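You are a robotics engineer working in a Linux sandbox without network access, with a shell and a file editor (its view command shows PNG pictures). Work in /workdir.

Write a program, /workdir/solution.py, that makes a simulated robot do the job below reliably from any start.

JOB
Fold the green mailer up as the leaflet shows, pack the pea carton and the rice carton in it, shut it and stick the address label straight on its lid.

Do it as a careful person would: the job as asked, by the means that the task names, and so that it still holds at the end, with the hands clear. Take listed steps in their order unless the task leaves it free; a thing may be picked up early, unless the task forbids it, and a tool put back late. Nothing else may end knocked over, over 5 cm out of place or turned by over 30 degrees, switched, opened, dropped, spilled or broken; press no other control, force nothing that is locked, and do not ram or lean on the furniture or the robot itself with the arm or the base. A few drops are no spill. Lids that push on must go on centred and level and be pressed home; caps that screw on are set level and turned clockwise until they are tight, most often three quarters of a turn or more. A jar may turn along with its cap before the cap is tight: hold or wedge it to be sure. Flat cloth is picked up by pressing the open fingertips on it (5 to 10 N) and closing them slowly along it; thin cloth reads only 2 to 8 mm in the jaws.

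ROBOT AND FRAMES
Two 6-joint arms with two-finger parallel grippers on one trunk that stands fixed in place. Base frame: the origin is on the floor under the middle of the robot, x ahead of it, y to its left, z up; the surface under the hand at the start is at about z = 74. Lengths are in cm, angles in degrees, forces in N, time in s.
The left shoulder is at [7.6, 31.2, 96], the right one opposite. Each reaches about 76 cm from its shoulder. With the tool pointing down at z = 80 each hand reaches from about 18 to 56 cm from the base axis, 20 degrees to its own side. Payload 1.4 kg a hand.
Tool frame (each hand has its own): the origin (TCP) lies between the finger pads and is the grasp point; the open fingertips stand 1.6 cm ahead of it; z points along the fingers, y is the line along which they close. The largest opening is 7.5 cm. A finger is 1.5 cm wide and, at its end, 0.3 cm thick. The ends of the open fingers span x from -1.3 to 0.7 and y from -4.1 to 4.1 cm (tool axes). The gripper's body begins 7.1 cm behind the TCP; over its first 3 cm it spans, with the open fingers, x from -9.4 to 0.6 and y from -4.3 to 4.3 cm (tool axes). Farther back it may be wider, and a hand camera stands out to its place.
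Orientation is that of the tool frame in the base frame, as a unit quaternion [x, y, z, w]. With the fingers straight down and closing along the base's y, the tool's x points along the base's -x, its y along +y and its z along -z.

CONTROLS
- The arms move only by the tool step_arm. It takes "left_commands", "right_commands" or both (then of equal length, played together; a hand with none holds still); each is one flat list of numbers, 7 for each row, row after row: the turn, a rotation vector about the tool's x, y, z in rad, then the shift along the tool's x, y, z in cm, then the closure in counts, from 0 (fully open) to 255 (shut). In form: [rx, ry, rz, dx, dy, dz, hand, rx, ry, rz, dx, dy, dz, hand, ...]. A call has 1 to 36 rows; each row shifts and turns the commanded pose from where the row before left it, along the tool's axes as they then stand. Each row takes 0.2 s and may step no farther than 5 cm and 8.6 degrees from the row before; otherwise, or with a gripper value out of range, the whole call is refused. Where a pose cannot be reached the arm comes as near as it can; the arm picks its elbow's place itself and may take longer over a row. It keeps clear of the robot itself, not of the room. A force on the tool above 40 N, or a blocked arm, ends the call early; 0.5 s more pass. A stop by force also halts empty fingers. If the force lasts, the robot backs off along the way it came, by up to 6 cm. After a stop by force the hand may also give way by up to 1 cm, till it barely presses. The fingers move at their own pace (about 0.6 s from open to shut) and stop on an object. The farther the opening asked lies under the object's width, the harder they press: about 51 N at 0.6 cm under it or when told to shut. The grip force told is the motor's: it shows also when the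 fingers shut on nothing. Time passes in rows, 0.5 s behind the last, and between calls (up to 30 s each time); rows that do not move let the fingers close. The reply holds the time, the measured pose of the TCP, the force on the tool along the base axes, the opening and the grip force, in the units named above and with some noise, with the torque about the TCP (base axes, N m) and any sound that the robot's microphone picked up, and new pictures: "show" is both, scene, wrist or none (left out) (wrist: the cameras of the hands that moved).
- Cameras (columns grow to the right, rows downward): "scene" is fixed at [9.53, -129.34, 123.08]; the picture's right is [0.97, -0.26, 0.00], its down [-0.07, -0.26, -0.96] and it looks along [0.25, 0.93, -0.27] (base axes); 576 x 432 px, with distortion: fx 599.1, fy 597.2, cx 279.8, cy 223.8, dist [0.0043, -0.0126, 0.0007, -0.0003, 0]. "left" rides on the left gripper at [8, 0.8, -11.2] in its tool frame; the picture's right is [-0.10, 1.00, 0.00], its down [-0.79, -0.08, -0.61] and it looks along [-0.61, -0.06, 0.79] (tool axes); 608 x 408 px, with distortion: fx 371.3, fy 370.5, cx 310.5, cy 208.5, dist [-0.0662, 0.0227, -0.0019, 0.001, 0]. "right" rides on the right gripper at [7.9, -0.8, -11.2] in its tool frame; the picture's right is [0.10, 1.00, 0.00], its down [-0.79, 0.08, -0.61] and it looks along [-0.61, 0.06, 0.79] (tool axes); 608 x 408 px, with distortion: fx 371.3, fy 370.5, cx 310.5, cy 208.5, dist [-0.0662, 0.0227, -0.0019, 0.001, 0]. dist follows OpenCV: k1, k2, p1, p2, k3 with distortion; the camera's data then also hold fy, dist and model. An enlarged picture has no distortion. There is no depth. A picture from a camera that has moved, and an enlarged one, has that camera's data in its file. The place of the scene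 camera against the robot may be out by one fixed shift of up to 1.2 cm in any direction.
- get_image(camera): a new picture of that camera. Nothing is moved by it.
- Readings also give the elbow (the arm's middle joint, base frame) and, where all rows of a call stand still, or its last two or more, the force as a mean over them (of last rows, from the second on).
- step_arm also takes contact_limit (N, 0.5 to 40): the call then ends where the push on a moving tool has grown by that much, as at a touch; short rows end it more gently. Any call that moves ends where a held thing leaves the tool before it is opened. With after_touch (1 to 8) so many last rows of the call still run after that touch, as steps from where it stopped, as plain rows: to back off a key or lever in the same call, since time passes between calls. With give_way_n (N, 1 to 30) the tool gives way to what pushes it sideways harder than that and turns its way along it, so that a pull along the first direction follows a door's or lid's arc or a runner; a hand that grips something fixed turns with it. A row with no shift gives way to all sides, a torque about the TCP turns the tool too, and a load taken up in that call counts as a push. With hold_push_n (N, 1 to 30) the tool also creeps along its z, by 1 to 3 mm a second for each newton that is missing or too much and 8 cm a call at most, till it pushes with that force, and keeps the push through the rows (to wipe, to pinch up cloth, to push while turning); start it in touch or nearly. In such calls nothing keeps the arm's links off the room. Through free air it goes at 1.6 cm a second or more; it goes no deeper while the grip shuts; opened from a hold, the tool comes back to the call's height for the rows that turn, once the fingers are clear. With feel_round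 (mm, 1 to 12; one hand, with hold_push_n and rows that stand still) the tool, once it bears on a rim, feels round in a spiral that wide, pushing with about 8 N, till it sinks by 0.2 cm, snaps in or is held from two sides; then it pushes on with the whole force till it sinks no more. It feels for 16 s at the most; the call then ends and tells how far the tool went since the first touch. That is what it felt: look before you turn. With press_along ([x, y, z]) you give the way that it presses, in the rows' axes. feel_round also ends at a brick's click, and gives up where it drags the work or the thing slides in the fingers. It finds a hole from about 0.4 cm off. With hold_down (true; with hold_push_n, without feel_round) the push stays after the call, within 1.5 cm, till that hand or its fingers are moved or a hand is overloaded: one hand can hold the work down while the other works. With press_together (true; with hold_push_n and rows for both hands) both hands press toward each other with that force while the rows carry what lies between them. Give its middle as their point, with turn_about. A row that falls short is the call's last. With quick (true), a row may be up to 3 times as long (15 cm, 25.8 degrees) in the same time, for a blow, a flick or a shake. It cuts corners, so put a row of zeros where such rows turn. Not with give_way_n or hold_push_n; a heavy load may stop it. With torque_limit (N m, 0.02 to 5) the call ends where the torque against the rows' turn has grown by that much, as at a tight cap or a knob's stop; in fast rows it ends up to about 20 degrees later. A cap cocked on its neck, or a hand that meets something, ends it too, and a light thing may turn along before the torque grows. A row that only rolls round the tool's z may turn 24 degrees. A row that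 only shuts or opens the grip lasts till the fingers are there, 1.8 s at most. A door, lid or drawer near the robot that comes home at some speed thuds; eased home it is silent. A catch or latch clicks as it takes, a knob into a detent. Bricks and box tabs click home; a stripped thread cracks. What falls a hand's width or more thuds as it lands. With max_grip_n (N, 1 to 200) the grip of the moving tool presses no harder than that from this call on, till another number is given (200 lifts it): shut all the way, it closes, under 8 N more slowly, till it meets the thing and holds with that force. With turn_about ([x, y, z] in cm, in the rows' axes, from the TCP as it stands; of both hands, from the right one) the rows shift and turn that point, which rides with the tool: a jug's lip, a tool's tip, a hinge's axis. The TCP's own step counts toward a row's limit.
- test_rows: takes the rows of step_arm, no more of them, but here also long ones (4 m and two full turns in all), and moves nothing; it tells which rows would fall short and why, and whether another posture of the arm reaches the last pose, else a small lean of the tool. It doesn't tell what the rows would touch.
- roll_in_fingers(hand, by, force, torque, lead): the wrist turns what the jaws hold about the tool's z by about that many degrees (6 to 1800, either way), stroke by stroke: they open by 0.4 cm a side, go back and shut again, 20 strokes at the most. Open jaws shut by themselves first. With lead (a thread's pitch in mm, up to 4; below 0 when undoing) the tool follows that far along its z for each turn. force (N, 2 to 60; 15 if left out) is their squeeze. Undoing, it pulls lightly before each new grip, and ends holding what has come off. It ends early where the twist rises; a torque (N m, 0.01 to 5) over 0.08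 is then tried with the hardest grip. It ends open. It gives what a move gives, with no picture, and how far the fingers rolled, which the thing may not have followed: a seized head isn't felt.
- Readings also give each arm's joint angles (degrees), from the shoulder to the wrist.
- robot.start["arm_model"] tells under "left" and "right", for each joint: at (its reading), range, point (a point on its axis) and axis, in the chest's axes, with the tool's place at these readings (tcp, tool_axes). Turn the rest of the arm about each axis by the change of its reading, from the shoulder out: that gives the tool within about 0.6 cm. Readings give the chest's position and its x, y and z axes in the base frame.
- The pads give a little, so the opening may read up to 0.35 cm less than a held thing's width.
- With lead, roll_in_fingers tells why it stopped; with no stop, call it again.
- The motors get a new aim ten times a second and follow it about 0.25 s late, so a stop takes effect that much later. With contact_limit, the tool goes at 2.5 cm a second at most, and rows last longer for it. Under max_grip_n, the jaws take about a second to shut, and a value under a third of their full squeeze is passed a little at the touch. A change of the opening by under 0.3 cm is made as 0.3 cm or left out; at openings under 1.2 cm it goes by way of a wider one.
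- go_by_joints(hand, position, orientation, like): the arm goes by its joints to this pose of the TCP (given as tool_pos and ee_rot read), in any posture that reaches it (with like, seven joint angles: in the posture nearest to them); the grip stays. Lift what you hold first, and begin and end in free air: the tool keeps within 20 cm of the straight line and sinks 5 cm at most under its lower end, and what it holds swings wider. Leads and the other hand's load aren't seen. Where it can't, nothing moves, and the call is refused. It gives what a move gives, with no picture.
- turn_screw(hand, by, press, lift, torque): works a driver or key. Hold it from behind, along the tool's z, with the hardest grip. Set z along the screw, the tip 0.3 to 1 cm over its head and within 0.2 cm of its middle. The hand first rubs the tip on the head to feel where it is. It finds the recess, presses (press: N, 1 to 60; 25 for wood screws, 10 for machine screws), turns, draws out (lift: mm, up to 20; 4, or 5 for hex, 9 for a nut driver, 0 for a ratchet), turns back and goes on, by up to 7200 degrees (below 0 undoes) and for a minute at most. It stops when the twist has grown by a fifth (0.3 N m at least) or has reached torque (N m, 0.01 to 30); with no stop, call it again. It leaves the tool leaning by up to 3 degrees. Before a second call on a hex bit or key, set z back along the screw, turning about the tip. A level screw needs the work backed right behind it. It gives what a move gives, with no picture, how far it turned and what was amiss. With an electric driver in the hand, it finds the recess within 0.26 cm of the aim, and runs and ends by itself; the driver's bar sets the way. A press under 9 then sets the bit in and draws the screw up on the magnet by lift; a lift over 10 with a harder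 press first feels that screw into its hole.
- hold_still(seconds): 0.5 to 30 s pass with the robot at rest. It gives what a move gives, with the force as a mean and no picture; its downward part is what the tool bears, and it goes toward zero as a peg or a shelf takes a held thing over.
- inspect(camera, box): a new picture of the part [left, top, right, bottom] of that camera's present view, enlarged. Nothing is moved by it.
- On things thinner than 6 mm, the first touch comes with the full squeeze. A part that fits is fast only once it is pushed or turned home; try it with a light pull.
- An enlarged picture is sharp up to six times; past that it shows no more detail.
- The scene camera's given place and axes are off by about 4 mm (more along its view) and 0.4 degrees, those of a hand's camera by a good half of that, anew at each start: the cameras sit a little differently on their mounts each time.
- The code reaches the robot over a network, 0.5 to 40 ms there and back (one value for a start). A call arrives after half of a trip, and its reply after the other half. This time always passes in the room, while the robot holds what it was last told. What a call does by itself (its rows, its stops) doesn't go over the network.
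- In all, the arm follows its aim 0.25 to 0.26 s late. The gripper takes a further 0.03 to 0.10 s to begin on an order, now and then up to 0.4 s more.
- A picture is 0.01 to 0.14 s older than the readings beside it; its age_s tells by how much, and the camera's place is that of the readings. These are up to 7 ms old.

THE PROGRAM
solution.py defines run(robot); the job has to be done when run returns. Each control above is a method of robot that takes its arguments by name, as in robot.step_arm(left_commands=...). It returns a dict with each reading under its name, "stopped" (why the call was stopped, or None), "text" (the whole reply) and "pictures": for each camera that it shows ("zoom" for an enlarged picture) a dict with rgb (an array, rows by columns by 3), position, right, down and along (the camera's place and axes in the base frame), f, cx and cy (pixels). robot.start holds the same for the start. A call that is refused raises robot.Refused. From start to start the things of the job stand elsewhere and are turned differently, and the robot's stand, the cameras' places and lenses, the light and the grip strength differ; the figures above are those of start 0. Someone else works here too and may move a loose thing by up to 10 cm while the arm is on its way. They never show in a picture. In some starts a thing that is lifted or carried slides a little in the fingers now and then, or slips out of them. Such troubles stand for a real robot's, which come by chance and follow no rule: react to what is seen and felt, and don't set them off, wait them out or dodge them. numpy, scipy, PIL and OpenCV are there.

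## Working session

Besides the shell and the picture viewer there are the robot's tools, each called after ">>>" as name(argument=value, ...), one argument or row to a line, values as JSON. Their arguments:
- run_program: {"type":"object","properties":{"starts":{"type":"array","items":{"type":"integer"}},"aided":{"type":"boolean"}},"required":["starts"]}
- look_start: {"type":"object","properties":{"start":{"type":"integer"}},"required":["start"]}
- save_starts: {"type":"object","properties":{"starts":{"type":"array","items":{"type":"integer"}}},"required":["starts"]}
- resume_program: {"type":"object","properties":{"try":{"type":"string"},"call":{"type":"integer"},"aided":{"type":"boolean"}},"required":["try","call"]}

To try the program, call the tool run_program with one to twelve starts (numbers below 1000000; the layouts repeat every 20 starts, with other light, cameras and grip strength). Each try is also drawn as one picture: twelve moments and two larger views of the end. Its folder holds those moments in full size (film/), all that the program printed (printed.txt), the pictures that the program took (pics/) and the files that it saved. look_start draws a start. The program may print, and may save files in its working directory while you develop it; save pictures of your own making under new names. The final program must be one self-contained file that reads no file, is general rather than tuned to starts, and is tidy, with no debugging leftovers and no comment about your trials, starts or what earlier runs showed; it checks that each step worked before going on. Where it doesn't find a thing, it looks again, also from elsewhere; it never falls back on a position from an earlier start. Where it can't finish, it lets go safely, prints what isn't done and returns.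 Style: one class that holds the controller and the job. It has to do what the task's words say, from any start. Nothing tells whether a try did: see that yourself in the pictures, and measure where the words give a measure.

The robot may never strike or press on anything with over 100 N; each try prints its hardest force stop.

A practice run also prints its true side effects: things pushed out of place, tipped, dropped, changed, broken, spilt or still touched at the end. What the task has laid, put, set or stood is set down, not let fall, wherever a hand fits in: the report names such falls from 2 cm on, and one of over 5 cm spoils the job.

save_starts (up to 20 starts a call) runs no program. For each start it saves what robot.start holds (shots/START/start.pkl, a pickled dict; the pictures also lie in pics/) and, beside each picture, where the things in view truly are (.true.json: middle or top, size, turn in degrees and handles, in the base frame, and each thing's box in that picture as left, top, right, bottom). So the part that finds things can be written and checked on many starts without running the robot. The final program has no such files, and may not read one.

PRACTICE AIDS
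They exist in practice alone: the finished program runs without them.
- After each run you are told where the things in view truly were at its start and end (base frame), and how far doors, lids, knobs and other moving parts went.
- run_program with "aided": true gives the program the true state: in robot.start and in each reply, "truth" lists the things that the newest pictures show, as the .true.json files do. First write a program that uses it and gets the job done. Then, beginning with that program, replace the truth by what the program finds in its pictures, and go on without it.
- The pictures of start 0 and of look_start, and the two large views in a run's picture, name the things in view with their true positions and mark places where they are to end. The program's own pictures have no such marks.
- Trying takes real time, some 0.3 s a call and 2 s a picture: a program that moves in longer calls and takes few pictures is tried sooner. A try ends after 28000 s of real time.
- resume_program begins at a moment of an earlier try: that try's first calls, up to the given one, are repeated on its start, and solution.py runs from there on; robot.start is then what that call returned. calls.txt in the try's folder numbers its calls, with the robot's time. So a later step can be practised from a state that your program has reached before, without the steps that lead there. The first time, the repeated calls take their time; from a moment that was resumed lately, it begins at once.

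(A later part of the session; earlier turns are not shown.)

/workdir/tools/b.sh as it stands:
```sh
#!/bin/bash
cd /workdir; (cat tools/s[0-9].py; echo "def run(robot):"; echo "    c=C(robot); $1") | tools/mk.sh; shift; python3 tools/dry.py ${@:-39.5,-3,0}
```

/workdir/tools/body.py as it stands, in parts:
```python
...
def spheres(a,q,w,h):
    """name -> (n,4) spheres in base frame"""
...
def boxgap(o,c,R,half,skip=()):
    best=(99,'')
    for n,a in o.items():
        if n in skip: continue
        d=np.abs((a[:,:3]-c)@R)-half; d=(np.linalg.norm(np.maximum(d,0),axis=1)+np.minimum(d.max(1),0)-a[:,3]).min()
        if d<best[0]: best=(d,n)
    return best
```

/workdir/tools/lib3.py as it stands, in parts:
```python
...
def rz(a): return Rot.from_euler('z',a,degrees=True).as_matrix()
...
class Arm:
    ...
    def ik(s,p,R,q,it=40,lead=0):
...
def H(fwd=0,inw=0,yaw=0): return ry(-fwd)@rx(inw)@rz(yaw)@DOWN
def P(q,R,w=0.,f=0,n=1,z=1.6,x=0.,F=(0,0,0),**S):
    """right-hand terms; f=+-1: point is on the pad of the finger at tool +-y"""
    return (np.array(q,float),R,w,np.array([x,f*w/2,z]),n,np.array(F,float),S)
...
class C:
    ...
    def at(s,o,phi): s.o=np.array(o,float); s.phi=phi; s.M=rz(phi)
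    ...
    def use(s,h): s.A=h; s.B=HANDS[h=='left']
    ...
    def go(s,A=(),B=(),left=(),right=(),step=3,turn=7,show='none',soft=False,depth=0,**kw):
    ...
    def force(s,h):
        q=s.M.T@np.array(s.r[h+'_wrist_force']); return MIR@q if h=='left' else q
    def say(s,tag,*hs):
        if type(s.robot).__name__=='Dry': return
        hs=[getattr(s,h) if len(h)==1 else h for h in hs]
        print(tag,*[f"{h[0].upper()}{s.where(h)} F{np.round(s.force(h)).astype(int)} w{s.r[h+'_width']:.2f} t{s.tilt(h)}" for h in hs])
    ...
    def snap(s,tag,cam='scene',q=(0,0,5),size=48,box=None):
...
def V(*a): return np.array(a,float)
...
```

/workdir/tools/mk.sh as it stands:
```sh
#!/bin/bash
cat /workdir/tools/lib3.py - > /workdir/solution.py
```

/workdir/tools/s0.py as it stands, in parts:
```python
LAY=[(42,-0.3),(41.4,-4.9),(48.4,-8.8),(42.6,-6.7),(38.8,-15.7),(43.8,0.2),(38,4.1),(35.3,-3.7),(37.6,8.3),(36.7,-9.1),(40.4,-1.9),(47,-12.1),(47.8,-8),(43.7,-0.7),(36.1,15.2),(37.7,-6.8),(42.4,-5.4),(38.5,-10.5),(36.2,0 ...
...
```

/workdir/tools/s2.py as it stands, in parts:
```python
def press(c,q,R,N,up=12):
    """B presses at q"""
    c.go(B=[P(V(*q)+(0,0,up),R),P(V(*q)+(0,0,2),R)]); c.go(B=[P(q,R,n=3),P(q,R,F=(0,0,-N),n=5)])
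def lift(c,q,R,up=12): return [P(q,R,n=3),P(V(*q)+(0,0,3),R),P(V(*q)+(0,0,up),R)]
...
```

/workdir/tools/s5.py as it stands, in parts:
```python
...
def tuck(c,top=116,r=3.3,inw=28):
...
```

View /tmp/b.png

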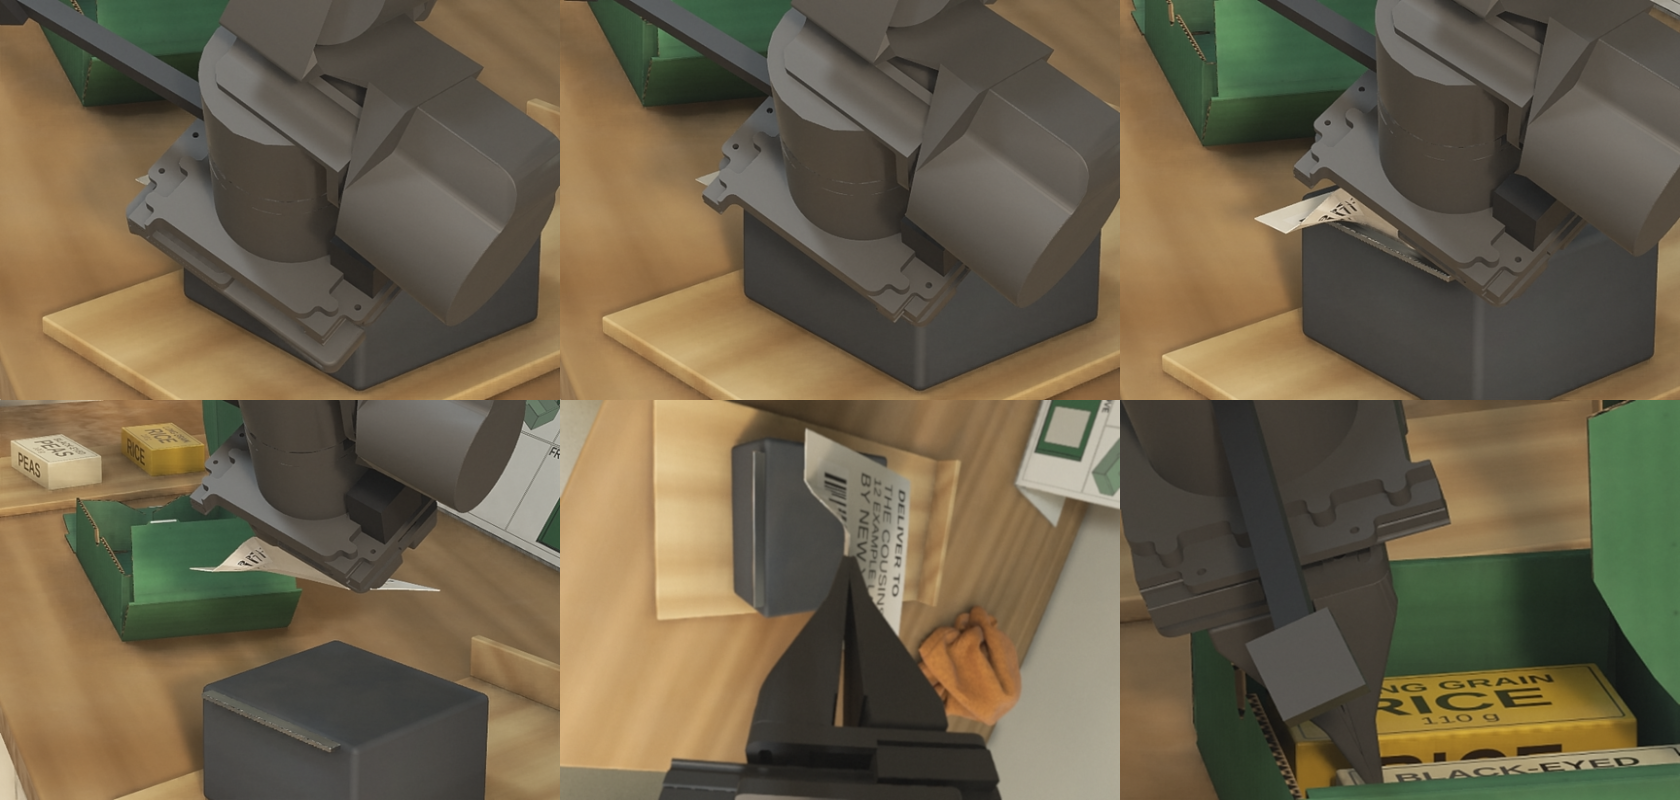

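```bash
cd /workdir; ls runs/060_start0/pics | grep png | tail -14 | tr '\n' ' '; python3 - <<'E'
import cv2,numpy as np,glob
f=sorted(glob.glob('/workdir/runs/060_start0/pics/*.png'))[-11:-6]
ims=[cv2.resize(cv2.imread(n),(760,510)) for n in (f[0],f[1],f[3],f[4])]
ims=[(255*(i/255.)**0.6).astype('u1') for i in ims]
ims[:3]=[cv2.rotate(i,cv2.ROTATE_180) for i in ims[:3]]
cv2.imwrite('/tmp/b.png',np.vstack([np.hstack(ims[:2]),np.hstack(ims[2:])]))
E
```

```text
350_zoom.png 351_zoom.png 352_zoom.png 358_zoom.png 361_zoom.png 363_zoom.png 365_zoom.png 366_right.png 370_zoom.png 372_zoom.png 374_zoom.png 376_zoom.png 381_zoom.png 383_zoom.png 
```

View /tmp/b.png

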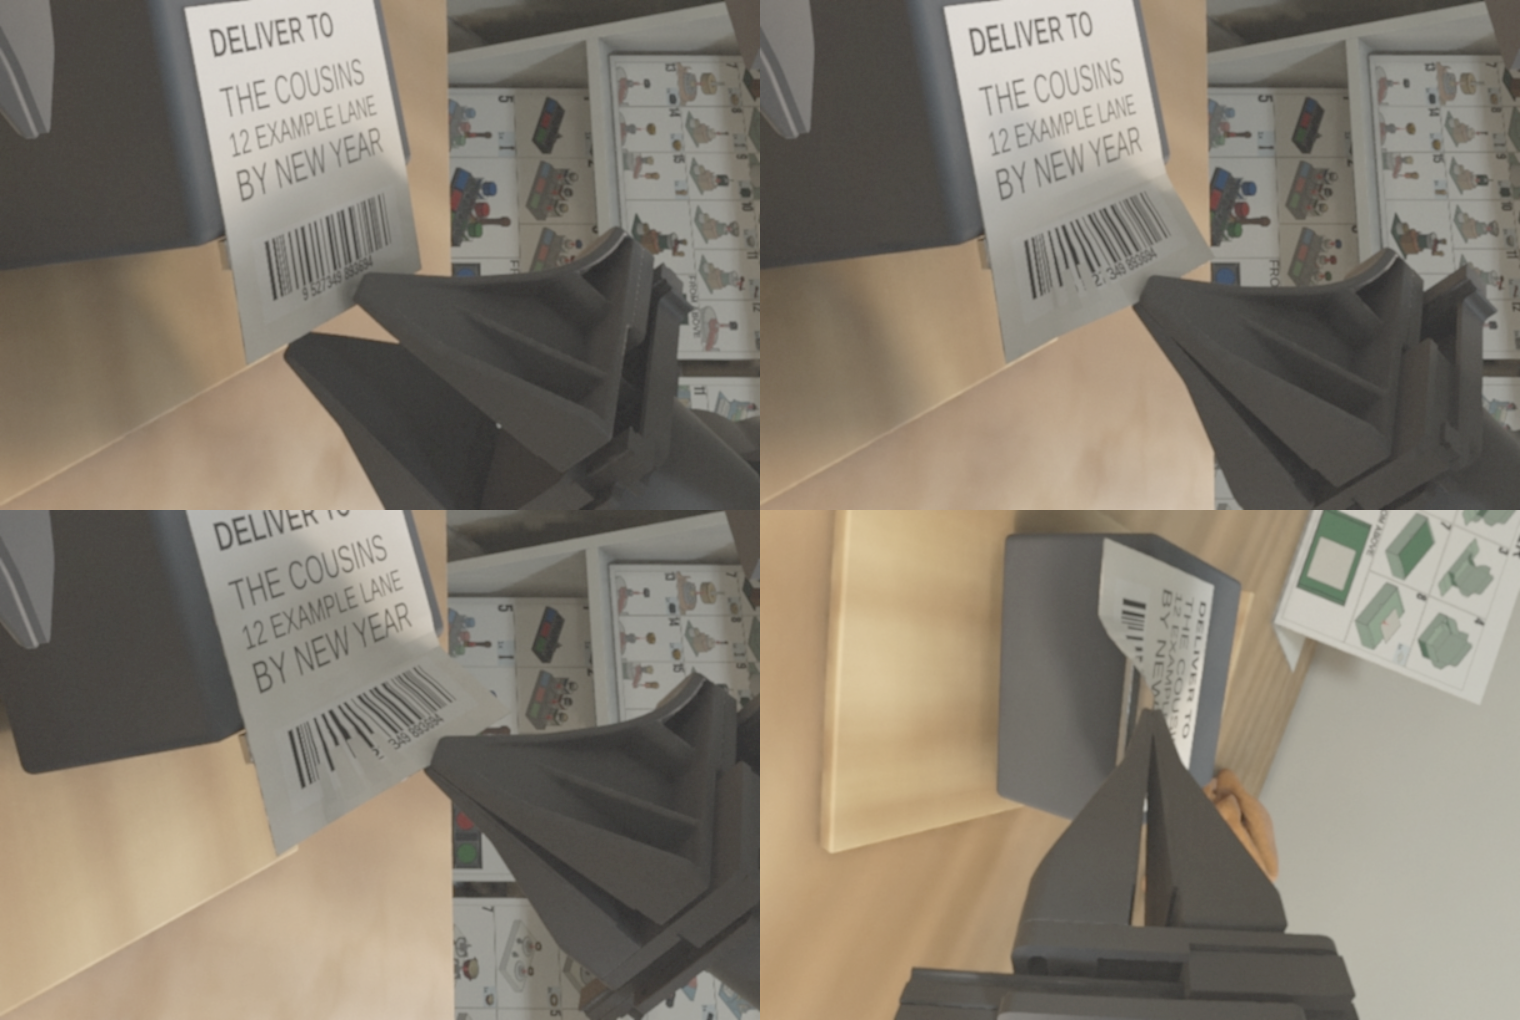

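```bash
cd /workdir
cat > /tmp/t.py <<'E'
import sys,json,glob; sys.path.insert(0,'/workdir/tools')
from opt import *
def ok(p,R):
    p=p-1.6*R[:,2]; d=p-AR.pt[0]; j=np.r_[np.arctan2(d[1],d[0]),np.radians([25,85,60,90,0])]
    for _ in range(2): j,e,m=AR.ik(p,R,j)
    if e>0.1: return False
    S=spheres(AR,j,0,'right'); gp=boxgap(S,np.array([5,0,82.5]),np.eye(3),np.array([12,45,2.5]),('upper','fore'))[0]
    return (m-V(3,3,15,3,3,3)).min()>0 and gp>1.5
for k in range(20):
    T={}
    for f in glob.glob(f'/workdir/shots/{k}/**/*.true.json',recursive=True):
        d=json.load(open(f)); d=d if isinstance(d,list) else d.get('things',d)
        for t in d: T[t['name']]=t
    l=T['address label']; M=rz(l['yaw']+90); p=V(*l['centre'])+M@V(-3.5,0,0)
    print(k,l['centre'][:2],l['yaw']+90,*[f'{i},{y}:'+str(max([f for f in range(0,91,5) if ok(p,M@H(f,i,y))],default=-1)) for i,y in ((0,90),(0,-90),(24,-90),(-20,90),(40,-90))])
E
python3 /tmp/t.py
```

```text
0 [36.8, -44.4] 23.0 0,90:-1 0,-90:65 24,-90:75 -20,90:-1 40,-90:-1
1 [38.3, -44.3] 19.0 0,90:-1 0,-90:85 24,-90:80 -20,90:-1 40,-90:50
2 [46.7, -54.3] 14.0 0,90:80 0,-90:85 24,-90:80 -20,90:70 40,-90:-1
3 [44.4, -45.5] 7.0 0,90:60 0,-90:75 24,-90:85 -20,90:50 40,-90:75
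4 [36.8, -47.6] -8.0 0,90:35 0,-90:55 24,-90:65 -20,90:35 40,-90:70
5 [40.6, -31.2] -4.0 0,90:35 0,-90:35 24,-90:50 -20,90:50 40,-90:75
6 [34.8, -32.7] -8.0 0,90:25 0,-90:25 24,-90:35 -20,90:40 40,-90:55
7 [36.1, -44.1] 5.0 0,90:-1 0,-90:65 24,-90:65 -20,90:25 40,-90:70
8 [29.2, -31.1] -1.0 0,90:15 0,-90:15 24,-90:25 -20,90:25 40,-90:25
9 [34.0, -52.8] 25.0 0,90:-1 0,-90:80 24,-90:45 -20,90:-1 40,-90:-1
10 [40.6, -35.3] 10.0 0,90:35 0,-90:50 24,-90:80 -20,90:35 40,-90:85
11 [39.5, -47.9] 0.0 0,90:0 0,-90:75 24,-90:85 -20,90:35 40,-90:80
12 [48.2, -39.6] 5.0 0,90:60 0,-90:70 24,-90:85 -20,90:65 40,-90:80
13 [36.0, -38.4] 11.0 0,90:10 0,-90:50 24,-90:65 -20,90:20 40,-90:65
14 [31.7, -35.3] 19.0 0,90:-1 0,-90:50 24,-90:60 -20,90:10 40,-90:60
15 [39.0, -48.1] 7.0 0,90:-1 0,-90:80 24,-90:85 -20,90:0 40,-90:65
16 [42.6, -47.6] 7.0 0,90:-1 0,-90:80 24,-90:80 -20,90:45 40,-90:70
17 [38.2, -43.4] 9.0 0,90:-1 0,-90:70 24,-90:70 -20,90:30 40,-90:75
18 [31.6, -37.1] 11.0 0,90:15 0,-90:40 24,-90:60 -20,90:10 40,-90:60
19 [36.8, -31.3] -3.0 0,90:30 0,-90:30 24,-90:45 -20,90:40 40,-90:65
```

```bash
cd /workdir; cat > tools/s9.py <<'E'
def labx(c):
    k=np.argmin(np.linalg.norm(np.array(LAY)-c.o[:2],axis=1)); c.use('right'); t=c.T['address label']; box=(c.o,c.phi); c.at(t['centre'],t['yaw']+90); o0=V(*t['centre'])
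    fw,v,order={1:(60,0,'acb'),3:(60,0,'bac'),15:(30,0,'dab'),16:(60,3.8,'acb')}.get(k,(60,0,'acb')); R=lambda f=fw:H(f,24,-90)
    ways=dict(a=[(-2.2,1.8,0),(-1.2,2.8,0),(0,4,0),(1.5,5.5,0),(3,7,0),(4,9,0)],b=[(-4,1.2,0),(-5.5,1.5,0),(-7,2,0),(-9,3,0),(-9,9,0)],c=[(-2.4,1.5,15),(-2,2.2,30),(-1,3.3,40),(0.5,4.8,40),(2,6.5,35),(3,9,20)],d=[(-2.3,2,0),(-1.7,3.2,0),(-1,4.5,0),(0,8,0)])
    def log(tag,pic=True):
        if pic: c.snap(tag,cam='right')
        l=c.T['address label']; c.say(tag,'A'); print('    ',c.M.T@(l['centre']-o0),l['yaw']-t['yaw'],l.get('tilt'),l.get('foot_top_z'))
    c.go(A=[P((-8,v,9),R(),3,-1),P((-7.5,v,-0.6),R(),3,-1),P((-3.4,v,-1.0),R(),3,-1,n=4)]); log('under')
    c.go(A=[P((-3.0,v,-0.3),R(),1.5,-1,n=3),P((-2.6,v,0.4),R(),0,n=4),P((-2.6,v,0.4),R(),0,n=2)]); log('pinch'); f0=c.force(c.A)
    for name in order:
        for i,(u,z,df) in enumerate(ways[name]):
            c.go(A=[P((u,v,z),R(fw-df),n=3)],soft=True); log(name+str(i))
            if np.linalg.norm(c.force(c.A))>13: break
        else: break
        c.go(A=[P((-2.6,v,0.6),R(),n=4)])
    else: return
    c.go(A=[P((-3,0,12),R())]); c.snap('air',q=(0,0,10),size=30); c.at(box[0],0); R=lambda f=min(fw,42):H(f,26,-90)
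    c.go(A=[P((-2.7,-2,17),R())],soft=True); c.snap('over',q=(0,0,12),size=32); print(c.T['address label'])
    for z in (6,3.5,1.5): c.go(A=[P((-2.7,-2,z),R(),n=4)],soft=True); c.snap(f'z{z}',q=(0,0,3),size=24); c.say('lay','A'); print(c.T['address label'])
    RB=H(0,42,90); q=V(2.5,-1,0.3); c.go(B=[P(q+(0,-10,10),RB)]); press(c,q,RB,10,5)
    c.go(A=[P((-2.7,-2,1.5),R(),1.5,-1,n=3),P((-7,-2,2.5),R(),1.5,-1,n=5),P((-9,-8,12),R(),1.5,-1)],soft=True); c.snap('free',q=(0,0,2),size=24); print(c.T['address label'])
    c.go(B=lift(c,q,RB,6)); c.snap('label',q=(0,0,2),size=24); print(c.T['address label'])
E
sed -i 's/^def run(robot):/def run(robot):/' tools/b.sh; tools/b.sh "labx(c)" 41.4,-4.9,0 2>&1 | grep -v "^ *\[\|^{" | cut -c1-200 | tail -12
```

```text
-- a1      [0. 0. 0.] 0 None None
-- a2      [0. 0. 0.] 0 None None
-- a3      [0. 0. 0.] 0 None None
-- a4      [0. 0. 0.] 0 None None
-- a5      [0. 0. 0.] 0 None None
-- air -- over {'name': 'address label', 'centre': [37, -44, 82.4], 'yaw': -67}
-- z6 {'name': 'address label', 'centre': [37, -44, 82.4], 'yaw': -67}
-- z3.5 {'name': 'address label', 'centre': [37, -44, 82.4], 'yaw': -67}
-- z1.5 {'name': 'address label', 'centre': [37, -44, 82.4], 'yaw': -67}
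-- free {'name': 'address label', 'centre': [37, -44, 82.4], 'yaw': -67}
-- label {'name': 'address label', 'centre': [37, -44, 82.4], 'yaw': -67}
t 33
```

>>> run_program(
  starts=[1,3,15,16],
  aided=true,
)

```text
start 1: the program crashed; ended at 32 s after 33 calls; force stops 2, the hardest at 45 N; side effects: parcel label feed tipped; parcel label is still touched; picture: runs/061_start1/film.png
truly, at the start (base frame, cm): green mailer middle [41.4, -4.9, 74.1], turned -72.0 degrees; pea carton middle [39.9, 32.5, 76.3], turned -87.0 degrees; green mailer inside top [41.7, -4.8, 74.3], turned -72.0 degrees; rice carton middle [50.9, 32.5, 76.3], turned -94.0 degrees; address label middle [38.3, -44.3, 82.4], turned -71.0 degrees; green mailer left inner wall middle [35.7, 13.2, 74.1], turned to 0.0 degrees (shut 90.0, open 0.0); green mailer front wall middle [33.0, -7.5, 74.1], turned to 0.0 degrees (shut 90.0, open 0.0); green mailer left wall top middle [36.5, 10.4, 74.1], turned to 0.0 degrees (shut 90.0, open 0.0); green mailer left outer wall middle [37.4, 7.5, 74.1], turned to 0.0 degrees (shut 90.0, open 0.0); green mailer left front ear middle [29.3, 4.6, 74.1], turned to -0.0 degrees (shut 90.0, open 0.0); green mailer right front ear middle [36.9, -19.6, 74.1], turned to -0.0 degrees (shut 90.0, open 0.0); green mailer left back ear middle [45.8, 9.9, 74.1], turned to 0.0 degrees (shut 90.0, open 0.0); green mailer right outer wall middle [45.3, -17.3, 74.1], turned to 0.0 degrees (shut 90.0, open 0.0); green mailer right wall top middle [46.2, -20.1, 74.1], turned to 0.0 degrees (shut 90.0, open 0.0); green mailer right inner wall middle [47.1, -22.9, 74.1], turned to 0.0 degrees (shut 90.0, open 0.0); green mailer back wall middle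 [49.8, -2.2, 74.1], turned to -0.0 degrees (shut 90.0, open 0.0)
truly, at the end (base frame, cm): green mailer middle [44.5, 2.8, 74.1], turned -77.0 degrees; pea carton middle [39.9, 33.6, 76.3], turned -88.0 degrees; green mailer inside top [44.9, 2.9, 74.3], turned -77.0 degrees; rice carton middle [50.9, 33.4, 76.3], turned -96.0 degrees; address label middle [45.0, -4.5, 86.4], turned -107.0 degrees; green mailer back wall middle [53.1, 4.7, 74.2], turned to 0.0 degrees (shut 90.0, open 0.0); label feeder middle [45.2, -6.9, 80.3], turned -99.0 degrees; green mailer right outer wall middle [47.4, -9.9, 74.1], turned to -0.0 degrees (shut 90.0, open 0.0); green mailer right back ear middle [55.8, -7.7, 74.2], turned to 0.2 degrees (shut 90.0, open 0.0); green mailer front wall middle [36.0, 0.9, 74.2], turned to 0.5 degrees (shut 90.0, open 0.0); green mailer right wall top middle [48.0, -12.8, 74.1], turned to 0.3 degrees (shut 90.0, open 0.0); green mailer lid middle [61.6, 6.6, 74.2], turned to -0.0 degrees (shut 90.0, open 0.0); green mailer right front ear middle [38.9, -11.5, 74.2], turned to 1.2 degrees (shut 90.0, open 0.0); green mailer left outer wall middle [41.7, 15.5, 74.2], turned to 0.1 degrees (shut 90.0, open 0.0); green mailer left back ear middle [50.2, 17.1, 74.2], turned to 0.1 degrees (shut 90.0, open 0.0); green mailer right inner wall middle [48.7, -15.7, 74.2], turned to 0.1 degrees (shut 90.0, open 0.0)
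truly, parts that move: green mailer left inner wall turns from 90 (shut) to 0 (open) degrees: 0 at the start, 0 to 0 on the way, -0 at the end; green mailer front wall turns from 90 (shut) to 0 (open) degrees: 0 at the start, 0 to 0.5 on the way, 0.5 at the end; green mailer left wall top turns from 90 (shut) to 0 (open) degrees: 0 at the start, 0 to 0 on the way, -0 at the end; green mailer left outer wall turns from 90 (shut) to 0 (open) degrees: 0 at the start, 0 to 0.1 on the way, 0.1 at the end; green mailer left front ear turns from 90 (shut) to 0 (open) degrees: -0 at the start, -0 to 0.1 on the way, 0.1 at the end; green mailer right front ear turns from 90 (shut) to 0 (open) degrees: -0 at the start, -0 to 1.2 on the way, 1.2 at the end; green mailer left back ear turns from 90 (shut) to 0 (open) degrees: 0 at the start, 0 to 0.1 on the way, 0.1 at the end; green mailer right outer wall turns from 90 (shut) to 0 (open) degrees: 0 at the start, -0.1 to 0 on the way, -0 at the end
0.03 t[52 24]
     [ 4.7 -0.   3.8] 0.0 28 [83.9, 88.6]
[21] air  | 41.4 -4.9 18.0 
[23] over  | 42.9 2.7 17.0 
{'name': 'address label', 'centre': [40.7, -13.2, 87.5], 'size': [10.0, 9.2, 0.0], 'yaw': -114.0, 'tilt': 53, 'foot_top_z': [82.2, 92.8]}
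STOP stopped in row 3 (right hand): the force on the tool passed its limit  {'right': array([0.5, 0.7])}
   at stop L[-10.5 -17.4  21.3] F[0 1 0] w7.49 t[0 0] R[-0.2 -5.2 16. ] F[-3 -2  1] w0.03 t[47 16]
[25] z6  | 43.0 2.7 17.0 
lay R[-0.2 -5.2 16. ] F[-3 -2  1] w0.03 t[47 16]
{'name': 'address label', 'centre': [42.4, -12.3, 88.1], 'size': [10.0, 9.2, 0.0], 'yaw': -122.0, 'tilt': 49, 'foot_top_z': [83.0, 93.1]}
STOP stopped in row 5 (right hand): the arm was blocked (hand on something  {'right': array([0.6, 0.9])}
   at stop L[-10.5 -17.4  21.3] F[0 0 0] w7.49 t[0 0] R[ 1.   3.9 18.5] F[-2 -2  1] w0.03 t[77 41]
[27] z3.5  | 43.0 3.3 17.0 
lay R[ 1.   3.9 18.5] F[-2 -2  1] w0.03 t[77 41]
{'name': 'address label', 'centre': [43.9, -1.9, 90.3], 'size': [10.0, 9.2, 0.0], 'yaw': -107.0, 'tilt': 55, 'foot_top_z': [86.3, 94.2]}
[29] z1.5  | 43.0 3.3 17.0 
lay R[ 0.1  2.3 12.3] F[-17  -5  23] w0.03 t[65 39]
{'name': 'address label', 'centre': [44.2, -3.6, 87.2], 'size': [10.0, 9.2, 0.0], 'yaw': -107.0, 'tilt': 2, 'foot_top_z': [86.3, 88.2]}
STOP stopped in row 8 (left hand): the force on the tool passed its limit a {'left': array([ 7.3, 12. ])}
   at stop L[ 6.7 -3.6  3.9] F[ 2 -1  1] w0.00 t[ 8 44] R[ 0.9  2.6 14.2] F[0 0 1] w0.00 t[71 40]
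[33] stop  | 44.5 2.8 13.0 
Traceback (most recent call last):
  File "solution.py", line 478, in run
    c=C(robot); labx(c)
                ~~~~^^^
  File "solution.py", line 474, in labx
    RB=H(0,42,90); q=V(2.5,-1,0.3); c.go(B=[P(q+(0,-10,10),RB)]); press(c,q,RB,10,5)
                                                                  ~~~~~^^^^^^^^^^^^^
  File "solution.py", line 275, in press
    c.go(B=[P(V(*q)+(0,0,up),R),P(V(*q)+(0,0,2),R)]); c.go(B=[P(q,R,n=3),P(q,R,F=(0,0,-N),n=5)])
                                                      ~~~~^^^^^^^^^^^^^^^^^^^^^^^^^^^^^^^^^^^^^^
  File "solution.py", line 132, in go
    if not soft: s.snap('stop'); raise SystemError('stopped')
                                 ^^^^^^^^^^^^^^^^^^^^^^^^^^^^
SystemError: stopped

start 3: the program crashed; ended at 17 s after 19 calls; force stops 1, the hardest at 40 N; side effects: label board was pushed out of place; parcel label is still touched; picture: runs/061_start3/film.png
truly, at the start (base frame, cm): green mailer middle [42.6, -6.7, 74.1], turned -88.0 degrees; pea carton middle [46.2, 39.7, 76.3], turned -172.0 degrees; green mailer inside top [43.0, -6.6, 74.3], turned -88.0 degrees; rice carton middle [47.1, 28.8, 76.3], turned -179.0 degrees; address label middle [44.4, -45.5, 82.4], turned -83.0 degrees; green mailer right front ear middle [34.4, -19.7, 74.1], turned to -0.0 degrees (shut 90.0, open 0.0); green mailer right outer wall middle [43.1, -19.7, 74.1], turned to 0.0 degrees (shut 90.0, open 0.0); green mailer right wall top middle [43.2, -22.6, 74.1], turned to 0.0 degrees (shut 90.0, open 0.0); green mailer right inner wall middle [43.3, -25.6, 74.1], turned to 0.0 degrees (shut 90.0, open 0.0); green mailer front wall middle [33.8, -7.0, 74.1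], turned to 0.0 degrees (shut 90.0, open 0.0); green mailer left front ear middle [33.4, 5.7, 74.1], turned to -0.0 degrees (shut 90.0, open 0.0); green mailer right back ear middle [51.7, -19.0, 74.1], turned to 0.0 degrees (shut 90.0, open 0.0); green mailer left inner wall middle [41.8, 12.2, 74.1], turned to 0.0 degrees (shut 90.0, open 0.0); green mailer left wall top middle [41.9, 9.3, 74.1], turned to 0.0 degrees (shut 90.0, open 0.0); green mailer left outer wall middle [42.1, 6.3, 74.1], turned to 0.0 degrees (shut 90.0, open 0.0); green mailer back wall middle [51.4, -6.3, 74.1], turned to -0.0 degrees (shut 90.0, open 0.0)
truly, at the end (base frame, cm): green mailer middle [42.6, -6.7, 74.1], turned -88.0 degrees; pea carton middle [46.2, 39.7, 76.3], turned -172.0 degrees; green mailer inside top [43.0, -6.6, 74.3], turned -88.0 degrees; rice carton middle [47.1, 28.8, 76.3], turned -179.0 degrees; address label middle [40.3, -45.7, 86.6], turned -83.0 degrees; label feeder middle [36.8, -46.3, 78.6], turned -83.0 degrees; parcel label board middle [42.1, -45.7, 75.9], turned -81.0 degrees; green mailer right inner wall middle [43.3, -25.6, 74.1], turned to 0.0 degrees (shut 90.0, open 0.0); green mailer left front ear middle [33.4, 5.7, 74.1], turned to -0.0 degrees (shut 90.0, open 0.0); green mailer left inner wall middle [41.8, 12.2, 74.1], turned to 0.0 degrees (shut 90.0, open 0.0); green mailer right wall top middle [43.2, -22.6, 74.1], turned to 0.0 degrees (shut 90.0, open 0.0); green mailer left wall top middle [41.9, 9.3, 74.1], turned to 0.0 degrees (shut 90.0, open 0.0); green mailer left outer wall middle [42.1, 6.3, 74.1], turned to 0.0 degrees (shut 90.0, open 0.0); green mailer right front ear middle [34.4, -19.7, 74.1], turned to -0.0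 degrees (shut 90.0, open 0.0); green mailer right outer wall middle [43.1, -19.7, 74.1], turned to 0.0 degrees (shut 90.0, open 0.0); green mailer left back ear middle [50.7, 6.4, 74.1], turned to 0.0 degrees (shut 90.0, open 0.0)
truly, parts that move: green mailer right front ear turns from 90 (shut) to 0 (open) degrees: -0 at the start, -0 to -0 on the way, -0 at the end; green mailer right outer wall turns from 90 (shut) to 0 (open) degrees: 0 at the start, 0 to 0 on the way, 0 at the end; green mailer right wall top turns from 90 (shut) to 0 (open) degrees: 0 at the start, 0 to 0 on the way, 0 at the end; green mailer right inner wall turns from 90 (shut) to 0 (open) degrees: 0 at the start, 0 to 0 on the way, 0 at the end; green mailer front wall turns from 90 (shut) to 0 (open) degrees: 0 at the start, 0 to 0 on the way, 0 at the end; green mailer left front ear turns from 90 (shut) to 0 (open) degrees: -0 at the start, -0 to -0 on the way, -0 at the end; green mailer right back ear turns from 90 (shut) to 0 (open) degrees: 0 at the start, 0 to 0 on the way, 0 at the end; green mailer left inner wall turns from 90 (shut) to 0 (open) degrees: 0 at the start, 0 to 0 on the way, 0 at the end
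[5] under  | 42.6 -6.7 2.0 
under R[-3.1 -0.1 -0.8] F[-1  1  1] w2.99 t[60 24]
     [0. 0. 0.] 0.0 0 [82.3, 82.5]
[7] pinch  | 42.6 -6.7 2.0 
pinch R[-2.3 -0.2  0.6] F[ 0 -1 -1] w0.02 t[61 24]
     [0.  0.1 0.7] 0.0 0 [82.3, 83.9]
[9] b0  | 42.6 -6.7 2.0 
b0 R[-3.4 -0.2  0.7] F[ 7 -4 -5] w0.02 t[60 24]
     [-0.9  0.2  0.7] 0.0 0 [82.3, 84.0]
[11] b1  | 42.6 -6.7 2.0 
b1 R[-5.1  0.   0.7] F[ 7 -3 -5] w0.02 t[59 24]
     [-2.7  0.3  0.8] 0.0 0 [82.3, 84.0]
[13] b2  | 42.6 -6.7 2.0 
b2 R[-6.7  0.1  0.8] F[ 8 -4 -8] w0.02 t[59 24]
     [-4.3  0.4  0.8] 0.0 0 [82.3, 84.0]
[15] b3  | 42.6 -6.7 2.0 
b3 R[-9.3  0.2  1. ] F[  6  -1 -10] w0.02 t[57 24]
     [-6.9  0.5  0.8] 0.0 0 [82.3, 84.1]
[17] b4  | 42.6 -6.7 2.0 
b4 R[-10.2   0.1   4.5] F[  3   1 -17] w0.02 t[51 24]
     [-8.1  0.4  3.4] 2.0 18 [83.6, 87.9]
STOP stopped in row 4 (right hand): the force on the tool passed its limit  {'right': array([0.5, 1. ])}
   at stop L[ -7.3 -62.7  16.2] F[1 0 0] w7.50 t[0 0] R[-5.7  0.1  6. ] F[ 0 -1  0] w0.02 t[63 25]
[19] stop  | 42.6 -6.7 2.0 
Traceback (most recent call last):
  File "solution.py", line 478, in run
    c=C(robot); labx(c)
                ~~~~^^^
  File "solution.py", line 469, in labx
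    c.go(A=[P((-2.6,v,0.6),R(),n=4)])
    ~~~~^^^^^^^^^^^^^^^^^^^^^^^^^^^^^
  File "solution.py", line 132, in go
    if not soft: s.snap('stop'); raise SystemError('stopped')
                                 ^^^^^^^^^^^^^^^^^^^^^^^^^^^^
SystemError: stopped

start 15: the program ran to its end; ended at 43 s after 46 calls; force stops 0; side effects: none; picture: runs/061_start15/film.png
truly, at the start (base frame, cm): green mailer middle [37.7, -6.8, 74.1], turned -95.0 degrees; pea carton middle [41.6, 26.0, 76.3], turned -85.0 degrees; green mailer inside top [38.1, -6.9, 74.3], turned -95.0 degrees; rice carton middle [52.6, 26.4, 76.3], turned -92.0 degrees; address label middle [39.0, -48.1, 82.4], turned -83.0 degrees; green mailer left front ear middle [30.3, 6.6, 74.1], turned to -0.0 degrees (shut 90.0, open 0.0); green mailer front wall middle [29.0, -6.0, 74.1], turned to 0.0 degrees (shut 90.0, open 0.0); green mailer right front ear middle [27.8, -18.7, 74.1], turned to -0.0 degrees (shut 90.0, open 0.0); green mailer left inner wall middle [39.5, 12.0, 74.1], turned to 0.0 degrees (shut 90.0, open 0.0); green mailer left wall top middle [39.2, 9.1, 74.1], turned to 0.0 degrees (shut 90.0, open 0.0); green mailer right outer wall middle [36.5, -19.8, 74.1], turned to 0.0 degrees (shut 90.0, open 0.0); green mailer left outer wall middle [38.9, 6.1, 74.1], turned to 0.0 degrees (shut 90.0, open 0.0); green mailer right wall top middle [36.2, -22.7, 74.1], turned to 0.0 degrees (shut 90.0, open 0.0); green mailer right inner wall middle [35.9, -25.7, 74.1], turned to 0.0 degrees (shut 90.0, open 0.0); green mailer right back ear middle [45.1, -20.3, 74.1], turned to 0.0 degrees (shut 90.0, open 0.0); green mailer back wall middle [46.5, -7.7, 74.1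], turned to -0.0 degrees (shut 90.0, open 0.0)
truly, at the end (base frame, cm): green mailer middle [37.8, -7.0, 74.2], turned -95.0 degrees; pea carton middle [41.6, 26.0, 76.3], turned -85.0 degrees; green mailer inside top [38.2, -7.0, 74.3], turned -95.0 degrees; rice carton middle [52.6, 26.4, 76.3], turned -92.0 degrees; address label middle [29.0, -43.1, 82.4], turned -122.0 degrees; green mailer back wall middle [46.6, -7.8, 74.2], turned to 0.0 degrees (shut 90.0, open 0.0); green mailer left outer wall middle [39.0, 6.0, 74.2], turned to 0.0 degrees (shut 90.0, open 0.0); green mailer left back ear middle [47.6, 4.9, 74.2], turned to 0.0 degrees (shut 90.0, open 0.0); green mailer front wall middle [29.1, -6.1, 74.2], turned to 0.0 degrees (shut 90.0, open 0.0); green mailer right front ear middle [27.9, -18.8, 74.2], turned to 0.0 degrees (shut 90.0, open 0.0); green mailer left wall top middle [39.3, 9.0, 74.2], turned to -0.0 degrees (shut 90.0, open 0.0); green mailer left front ear middle [30.4, 6.5, 74.2], turned to 0.0 degrees (shut 90.0, open 0.0); green mailer right outer wall middle [36.5, -19.9, 74.2], turned to 0.0 degrees (shut 90.0, open 0.0); green mailer lid middle [55.2, -8.6, 74.2], turned to -0.0 degrees (shut 90.0, open 0.0); green mailer left inner wall middle [39.6, 11.9, 74.2], turned to -0.0 degrees (shut 90.0, open 0.0); green mailer right wall top middle [36.3, -22.9, 74.2], turned to -0.0 degrees (shut 90.0, open 0.0)
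truly, parts that move: green mailer left front ear turns from 90 (shut) to 0 (open) degrees: -0 at the start, -0 to -0 on the way, 0 at the end; green mailer front wall turns from 90 (shut) to 0 (open) degrees: 0 at the start, 0 to 0 on the way, 0 at the end; green mailer right front ear turns from 90 (shut) to 0 (open) degrees: -0 at the start, -0 to -0 on the way, 0 at the end; green mailer left inner wall turns from 90 (shut) to 0 (open) degrees: 0 at the start, 0 to 0 on the way, -0 at the end; green mailer left wall top turns from 90 (shut) to 0 (open) degrees: 0 at the start, 0 to 0 on the way, -0 at the end; green mailer right outer wall turns from 90 (shut) to 0 (open) degrees: 0 at the start, 0 to 0 on the way, 0 at the end; green mailer left outer wall turns from 90 (shut) to 0 (open) degrees: 0 at the start, 0 to 0 on the way, 0 at the end; green mailer right wall top turns from 90 (shut) to 0 (open) degrees: 0 at the start, 0 to 0 on the way, -0 at the end
-6.8 -5.0 
d0 R[-2.  -0.2  0.9] F[ 1  2 -7] w0.03 t[30 24]
     [0.  0.1 1.3] 0.0 0 [82.3, 85.1]
[11] d1  | 37.7 -6.8 -5.0 
d1 R[-1.9 -0.1  1.2] F[ 0 -1 -8] w0.03 t[28 24]
     [0.  0.2 1.4] 0.0 0 [82.3, 85.2]
[13] d2  | 37.7 -6.8 -5.0 
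d2 R[-2.  -0.1  1.5] F[ -2   1 -10] w0.03 t[25 24]
     [0.  0.2 1.4] 0.0 0 [82.3, 85.3]
[15] d3  | 37.7 -6.8 -5.0 
d3 R[-0.5 -0.2  4.1] F[  2   0 -15] w0.03 t[25 23]
     [1.7 0.2 2.9] 0.0 12 [83.3, 87.4]
[18] a0  | 37.7 -6.8 -5.0 
a0 R[-2.4 -0.2  1.9] F[-2 -1 -1] w0.03 t[30 24]
     [0.  0.1 1.3] 1.0 0 [82.3, 85.1]
[20] a1  | 37.7 -6.8 -5.0 
a1 R[-2.3 -0.2  2. ] F[-5  2 -2] w0.03 t[27 24]
     [0.  0.1 1.4] 1.0 0 [82.3, 85.2]
[22] a2  | 37.7 -6.8 -5.0 
a2 R[-2.1 -0.1  2.2] F[-7  4 -8] w0.03 t[24 23]
     [0.  0.1 1.4] 1.0 0 [82.3, 85.3]
[24] a3  | 37.7 -6.8 -5.0 
a3 R[-1.1 -0.1  3.4] F[-10   6  -4] w0.03 t[23 23]
     [0.9 0.1 2.3] 1.0 7 [82.9, 86.5]
[26] a4  | 37.7 -6.8 -5.0 
a4 R[ 0.2 -0.1  4.7] F[-10   4  -5] w0.03 t[22 24]
     [2.1 0.1 3.2] 1.0 14 [83.4, 87.8]
[28] a5  | 37.7 -6.8 -5.0 
a5 R[ 1.8 -0.1  6.1] F[-5  0 -4] w0.03 t[22 23]
     [3.7 0.1 4. ] 1.0 23 [83.8, 89.1]
[30] air  | 37.7 -6.8 -5.0 
STOP stopped in row 7 (right hand): the held thing left the tool; the comma {'right': array([0.5, 0.8])}
   at stop L[ -6.3 -18.3  21.4] F[1 0 1] w7.50 t[0 0] R[ -2.1 -24.2  18.5] F[1 0 1] w0.00 t[28 25]
[33] over  | 37.7 -6.8 -5.0 
{'name': 'address label', 'centre': [29.0, -43.1, 82.4], 'size': [10.0, 9.2, 0.0], 'yaw': -122.0, 'tilt': 0, 'foot_top_z': [82.3, 82.5]}
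[35] z6  | 37.7 -6.8 -5.0 
lay R[-2.7 -1.9  5.9] F[3 0 1] w0.00 t[30 26]
{'name': 'address label', 'centre': [29.0, -43.1, 82.4], 'size': [10.0, 9.2, 0.0], 'yaw': -122.0, 'tilt': 0, 'foot_top_z': [82.3, 82.5]}
[37] z3.5  | 37.7 -6.8 -5.0 
lay R[-2.9 -2.   3.4] F[ 0 -2  4] w0.00 t[30 26]
{'name': 'address label', 'centre': [29.0, -43.1, 82.4], 'size': [10.0, 9.2, 0.0], 'yaw': -122.0, 'tilt': 0, 'foot_top_z': [82.3, 82.5]}
[39] z1.5  | 37.7 -6.8 -5.0 
lay R[-3.  -2.1  1.4] F[-1 -1  1] w0.00 t[29 26]
{'name': 'address label', 'centre': [29.0, -43.1, 82.4], 'size': [10.0, 9.2, 0.0], 'yaw': -122.0, 'tilt': 0, 'foot_top_z': [82.3, 82.5]}
[44] free  | 37.8 -6.9 -5.0 
{'name': 'address label', 'centre': [29.0, -43.1, 82.4], 'size': [10.0, 9.2, 0.0], 'yaw': -122.0, 'tilt': 0, 'foot_top_z': [82.3, 82.5]}
[46] label  | 37.8 -7.0 -5.0 
{'name': 'address label', 'centre': [29.0, -43.1, 82.4], 'size': [10.0, 9.2, 0.0], 'yaw': -122.0, 'tilt': 0, 'foot_top_z': [82.3, 82.5]}

start 16: the program ran to its end; ended at 38 s after 36 calls; force stops 0; side effects: none; picture: runs/061_start16/film.png
truly, at the start (base frame, cm): green mailer middle [42.4, -5.4, 74.1], turned -112.0 degrees; pea carton middle [46.8, 26.4, 76.3], turned -91.0 degrees; green mailer inside top [42.8, -5.5, 74.3], turned -112.0 degrees; rice carton middle [57.8, 25.7, 76.3], turned -98.0 degrees; address label middle [42.6, -47.6, 82.4], turned -83.0 degrees; green mailer right front ear middle [29.6, -13.8, 74.1], turned to -0.0 degrees (shut 90.0, open 0.0); green mailer right outer wall middle [37.5, -17.4, 74.1], turned to 0.0 degrees (shut 90.0, open 0.0); green mailer front wall middle [34.3, -2.0, 74.1], turned to 0.0 degrees (shut 90.0, open 0.0); green mailer right wall top middle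 [36.4, -20.2, 74.1], turned to 0.0 degrees (shut 90.0, open 0.0); green mailer right inner wall middle [35.3, -22.9, 74.1], turned to 0.0 degrees (shut 90.0, open 0.0); green mailer right back ear middle [45.7, -20.4, 74.1], turned to 0.0 degrees (shut 90.0, open 0.0); green mailer back wall middle [50.6, -8.7, 74.1], turned to -0.0 degrees (shut 90.0, open 0.0); green mailer left front ear middle [39.2, 9.7, 74.1], turned to -0.0 degrees (shut 90.0, open 0.0); green mailer left outer wall middle [47.4, 6.7, 74.1], turned to 0.0 degrees (shut 90.0, open 0.0); green mailer right lid wing middle [54.6, -22.4, 74.1], turned to 0.0 degrees (shut 90.0, open 0.0); green mailer left wall top middle [48.5, 9.4, 74.1], turned to 0.0 degrees (shut 90.0, open 0.0)
truly, at the end (base frame, cm): green mailer middle [42.5, -5.5, 74.2], turned -112.0 degrees; pea carton middle [46.8, 26.4, 76.3], turned -91.0 degrees; green mailer inside top [42.9, -5.7, 74.3], turned -112.0 degrees; rice carton middle [57.8, 25.7, 76.3], turned -98.0 degrees; address label middle [42.0, -10.8, 74.3], turned -91.0 degrees; green mailer left outer wall middle [47.4, 6.5, 74.2], turned to 0.0 degrees (shut 90.0, open 0.0); green mailer back wall middle [50.7, -8.9, 74.2], turned to 0.0 degrees (shut 90.0, open 0.0); green mailer front wall middle [34.4, -2.2, 74.2], turned to 0.1 degrees (shut 90.0, open 0.0); green mailer left back ear middle [55.4, 2.9, 74.2], turned to 0.0 degrees (shut 90.0, open 0.0); green mailer left wall top middle [48.6, 9.3, 74.2], turned to -0.0 degrees (shut 90.0, open 0.0); green mailer left front ear middle [39.3, 9.5, 74.2], turned to 0.0 degrees (shut 90.0, open 0.0); green mailer right front ear middle [29.7, -14.0, 74.2], turned to -0.0 degrees (shut 90.0, open 0.0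); green mailer right outer wall middle [37.6, -17.6, 74.2], turned to 0.0 degrees (shut 90.0, open 0.0); green mailer right wall top middle [36.4, -20.3, 74.2], turned to -0.0 degrees (shut 90.0, open 0.0); green mailer left inner wall middle [49.7, 12.0, 74.2], turned to -0.0 degrees (shut 90.0, open 0.0); green mailer right inner wall middle [35.3, -23.0, 74.2], turned to -0.0 degrees (shut 90.0, open 0.0)
truly, parts that move: green mailer right front ear turns from 90 (shut) to 0 (open) degrees: -0 at the start, -0 to -0 on the way, -0 at the end; green mailer right outer wall turns from 90 (shut) to 0 (open) degrees: 0 at the start, 0 to 0 on the way, 0 at the end; green mailer front wall turns from 90 (shut) to 0 (open) degrees: 0 at the start, 0 to 0.1 on the way, 0.1 at the end; green mailer right wall top turns from 90 (shut) to 0 (open) degrees: 0 at the start, 0 to 0 on the way, -0 at the end; green mailer right inner wall turns from 90 (shut) to 0 (open) degrees: 0 at the start, 0 to 0 on the way, -0 at the end; green mailer right back ear turns from 90 (shut) to 0 (open) degrees: 0 at the start, 0 to 0 on the way, 0 at the end; green mailer back wall turns from 90 (shut) to 0 (open) degrees: -0 at the start, -0 to -0 on the way, 0 at the end; green mailer left front ear turns from 90 (shut) to 0 (open) degrees: -0 at the start, -0 to -0 on the way, 0 at the end
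[5] under  | 42.4 -5.4 -22.0 
under R[-4.2  3.8 -1. ] F[-6  4  5] w3.02 t[59 24]
     [0. 0. 0.] 0.0 0 [82.3, 82.5]
[7] pinch  | 42.4 -5.4 -22.0 
pinch R[-2.4  3.5  0.3] F[-2 -1  1] w0.03 t[60 24]
     [-0.1 -0.1  1.7] -2.0 30 [82.4, 85.8]
[9] a0  | 42.4 -5.4 -22.0 
a0 R[-2.3  3.6  1.7] F[ 0  0 -2] w0.03 t[60 24]
     [-0.2  0.1  2.3] -3.0 41 [81.2, 88.1]
[11] a1  | 42.4 -5.4 -22.0 
a1 R[-1.1  3.7  2.8] F[ 0 -2 -2] w0.03 t[60 24]
     [0.9 0.1 3.4] -2.0 42 [82.3, 89.3]
[13] a2  | 42.4 -5.4 -22.0 
a2 R[0.1 3.7 3.8] F[ 0 -1 -2] w0.03 t[60 24]
     [2.1 0.1 4.4] -2.0 42 [83.3, 90.3]
[15] a3  | 42.4 -5.4 -22.0 
a3 R[1.5 3.7 5.4] F[-1 -1 -3] w0.03 t[60 24]
     [3.4 0.1 6.1] -2.0 42 [85.0, 92.0]
[17] a4  | 42.4 -5.4 -22.0 
a4 R[3.  3.7 6.9] F[ 0 -1 -1] w0.03 t[60 24]
     [5.  0.2 7.5] -2.0 41 [86.5, 93.3]
[19] a5  | 42.4 -5.4 -22.0 
a5 R[4.  3.8 9. ] F[-1 -1 -2] w0.03 t[60 24]
     [5.9 0.2 9.6] -2.0 41 [88.6, 95.5]
[21] air  | 42.4 -5.4 -22.0 
[23] over  | 42.4 -5.4 -22.0 
{'name': 'address label', 'centre': [41.9, -11.1, 90.7], 'size': [10.0, 9.2, 0.0], 'yaw': -91.0, 'tilt': 18, 'foot_top_z': [88.5, 92.9]}
[25] z6  | 42.4 -5.4 -22.0 
lay R[-2.9 -2.   5.7] F[ 0 -1  3] w0.03 t[42 26]
{'name': 'address label', 'centre': [41.9, -11.2, 79.7], 'size': [10.0, 9.2, 0.0], 'yaw': -92.0, 'tilt': 15, 'foot_top_z': [77.6, 81.8]}
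[27] z3.5  | 42.4 -5.4 -22.0 
lay R[-2.7 -1.9  3.2] F[-2 -1  4] w0.03 t[41 26]
{'name': 'address label', 'centre': [42.1, -11.1, 77.2], 'size': [10.0, 9.2, 0.0], 'yaw': -92.0, 'tilt': 14, 'foot_top_z': [75.1, 79.3]}
[29] z1.5  | 42.4 -5.4 -22.0 
lay R[-2.6 -1.9  1.4] F[-2 -1  4] w0.03 t[42 26]
{'name': 'address label', 'centre': [42.2, -11.0, 75.9], 'size': [10.0, 9.2, 0.0], 'yaw': -92.0, 'tilt': 12, 'foot_top_z': [74.3, 77.5]}
[34] free  | 42.5 -5.5 -22.0 
{'name': 'address label', 'centre': [42.0, -10.8, 74.3], 'size': [10.0, 9.2, 0.0], 'yaw': -91.0, 'tilt': 0, 'foot_top_z': [74.3, 74.4]}
[36] label  | 42.5 -5.5 -22.0 
{'name': 'address label', 'centre': [42.0, -10.8, 74.3], 'size': [10.0, 9.2, 0.0], 'yaw': -91.0, 'tilt': 0, 'foot_top_z': [74.3, 74.4]}
```

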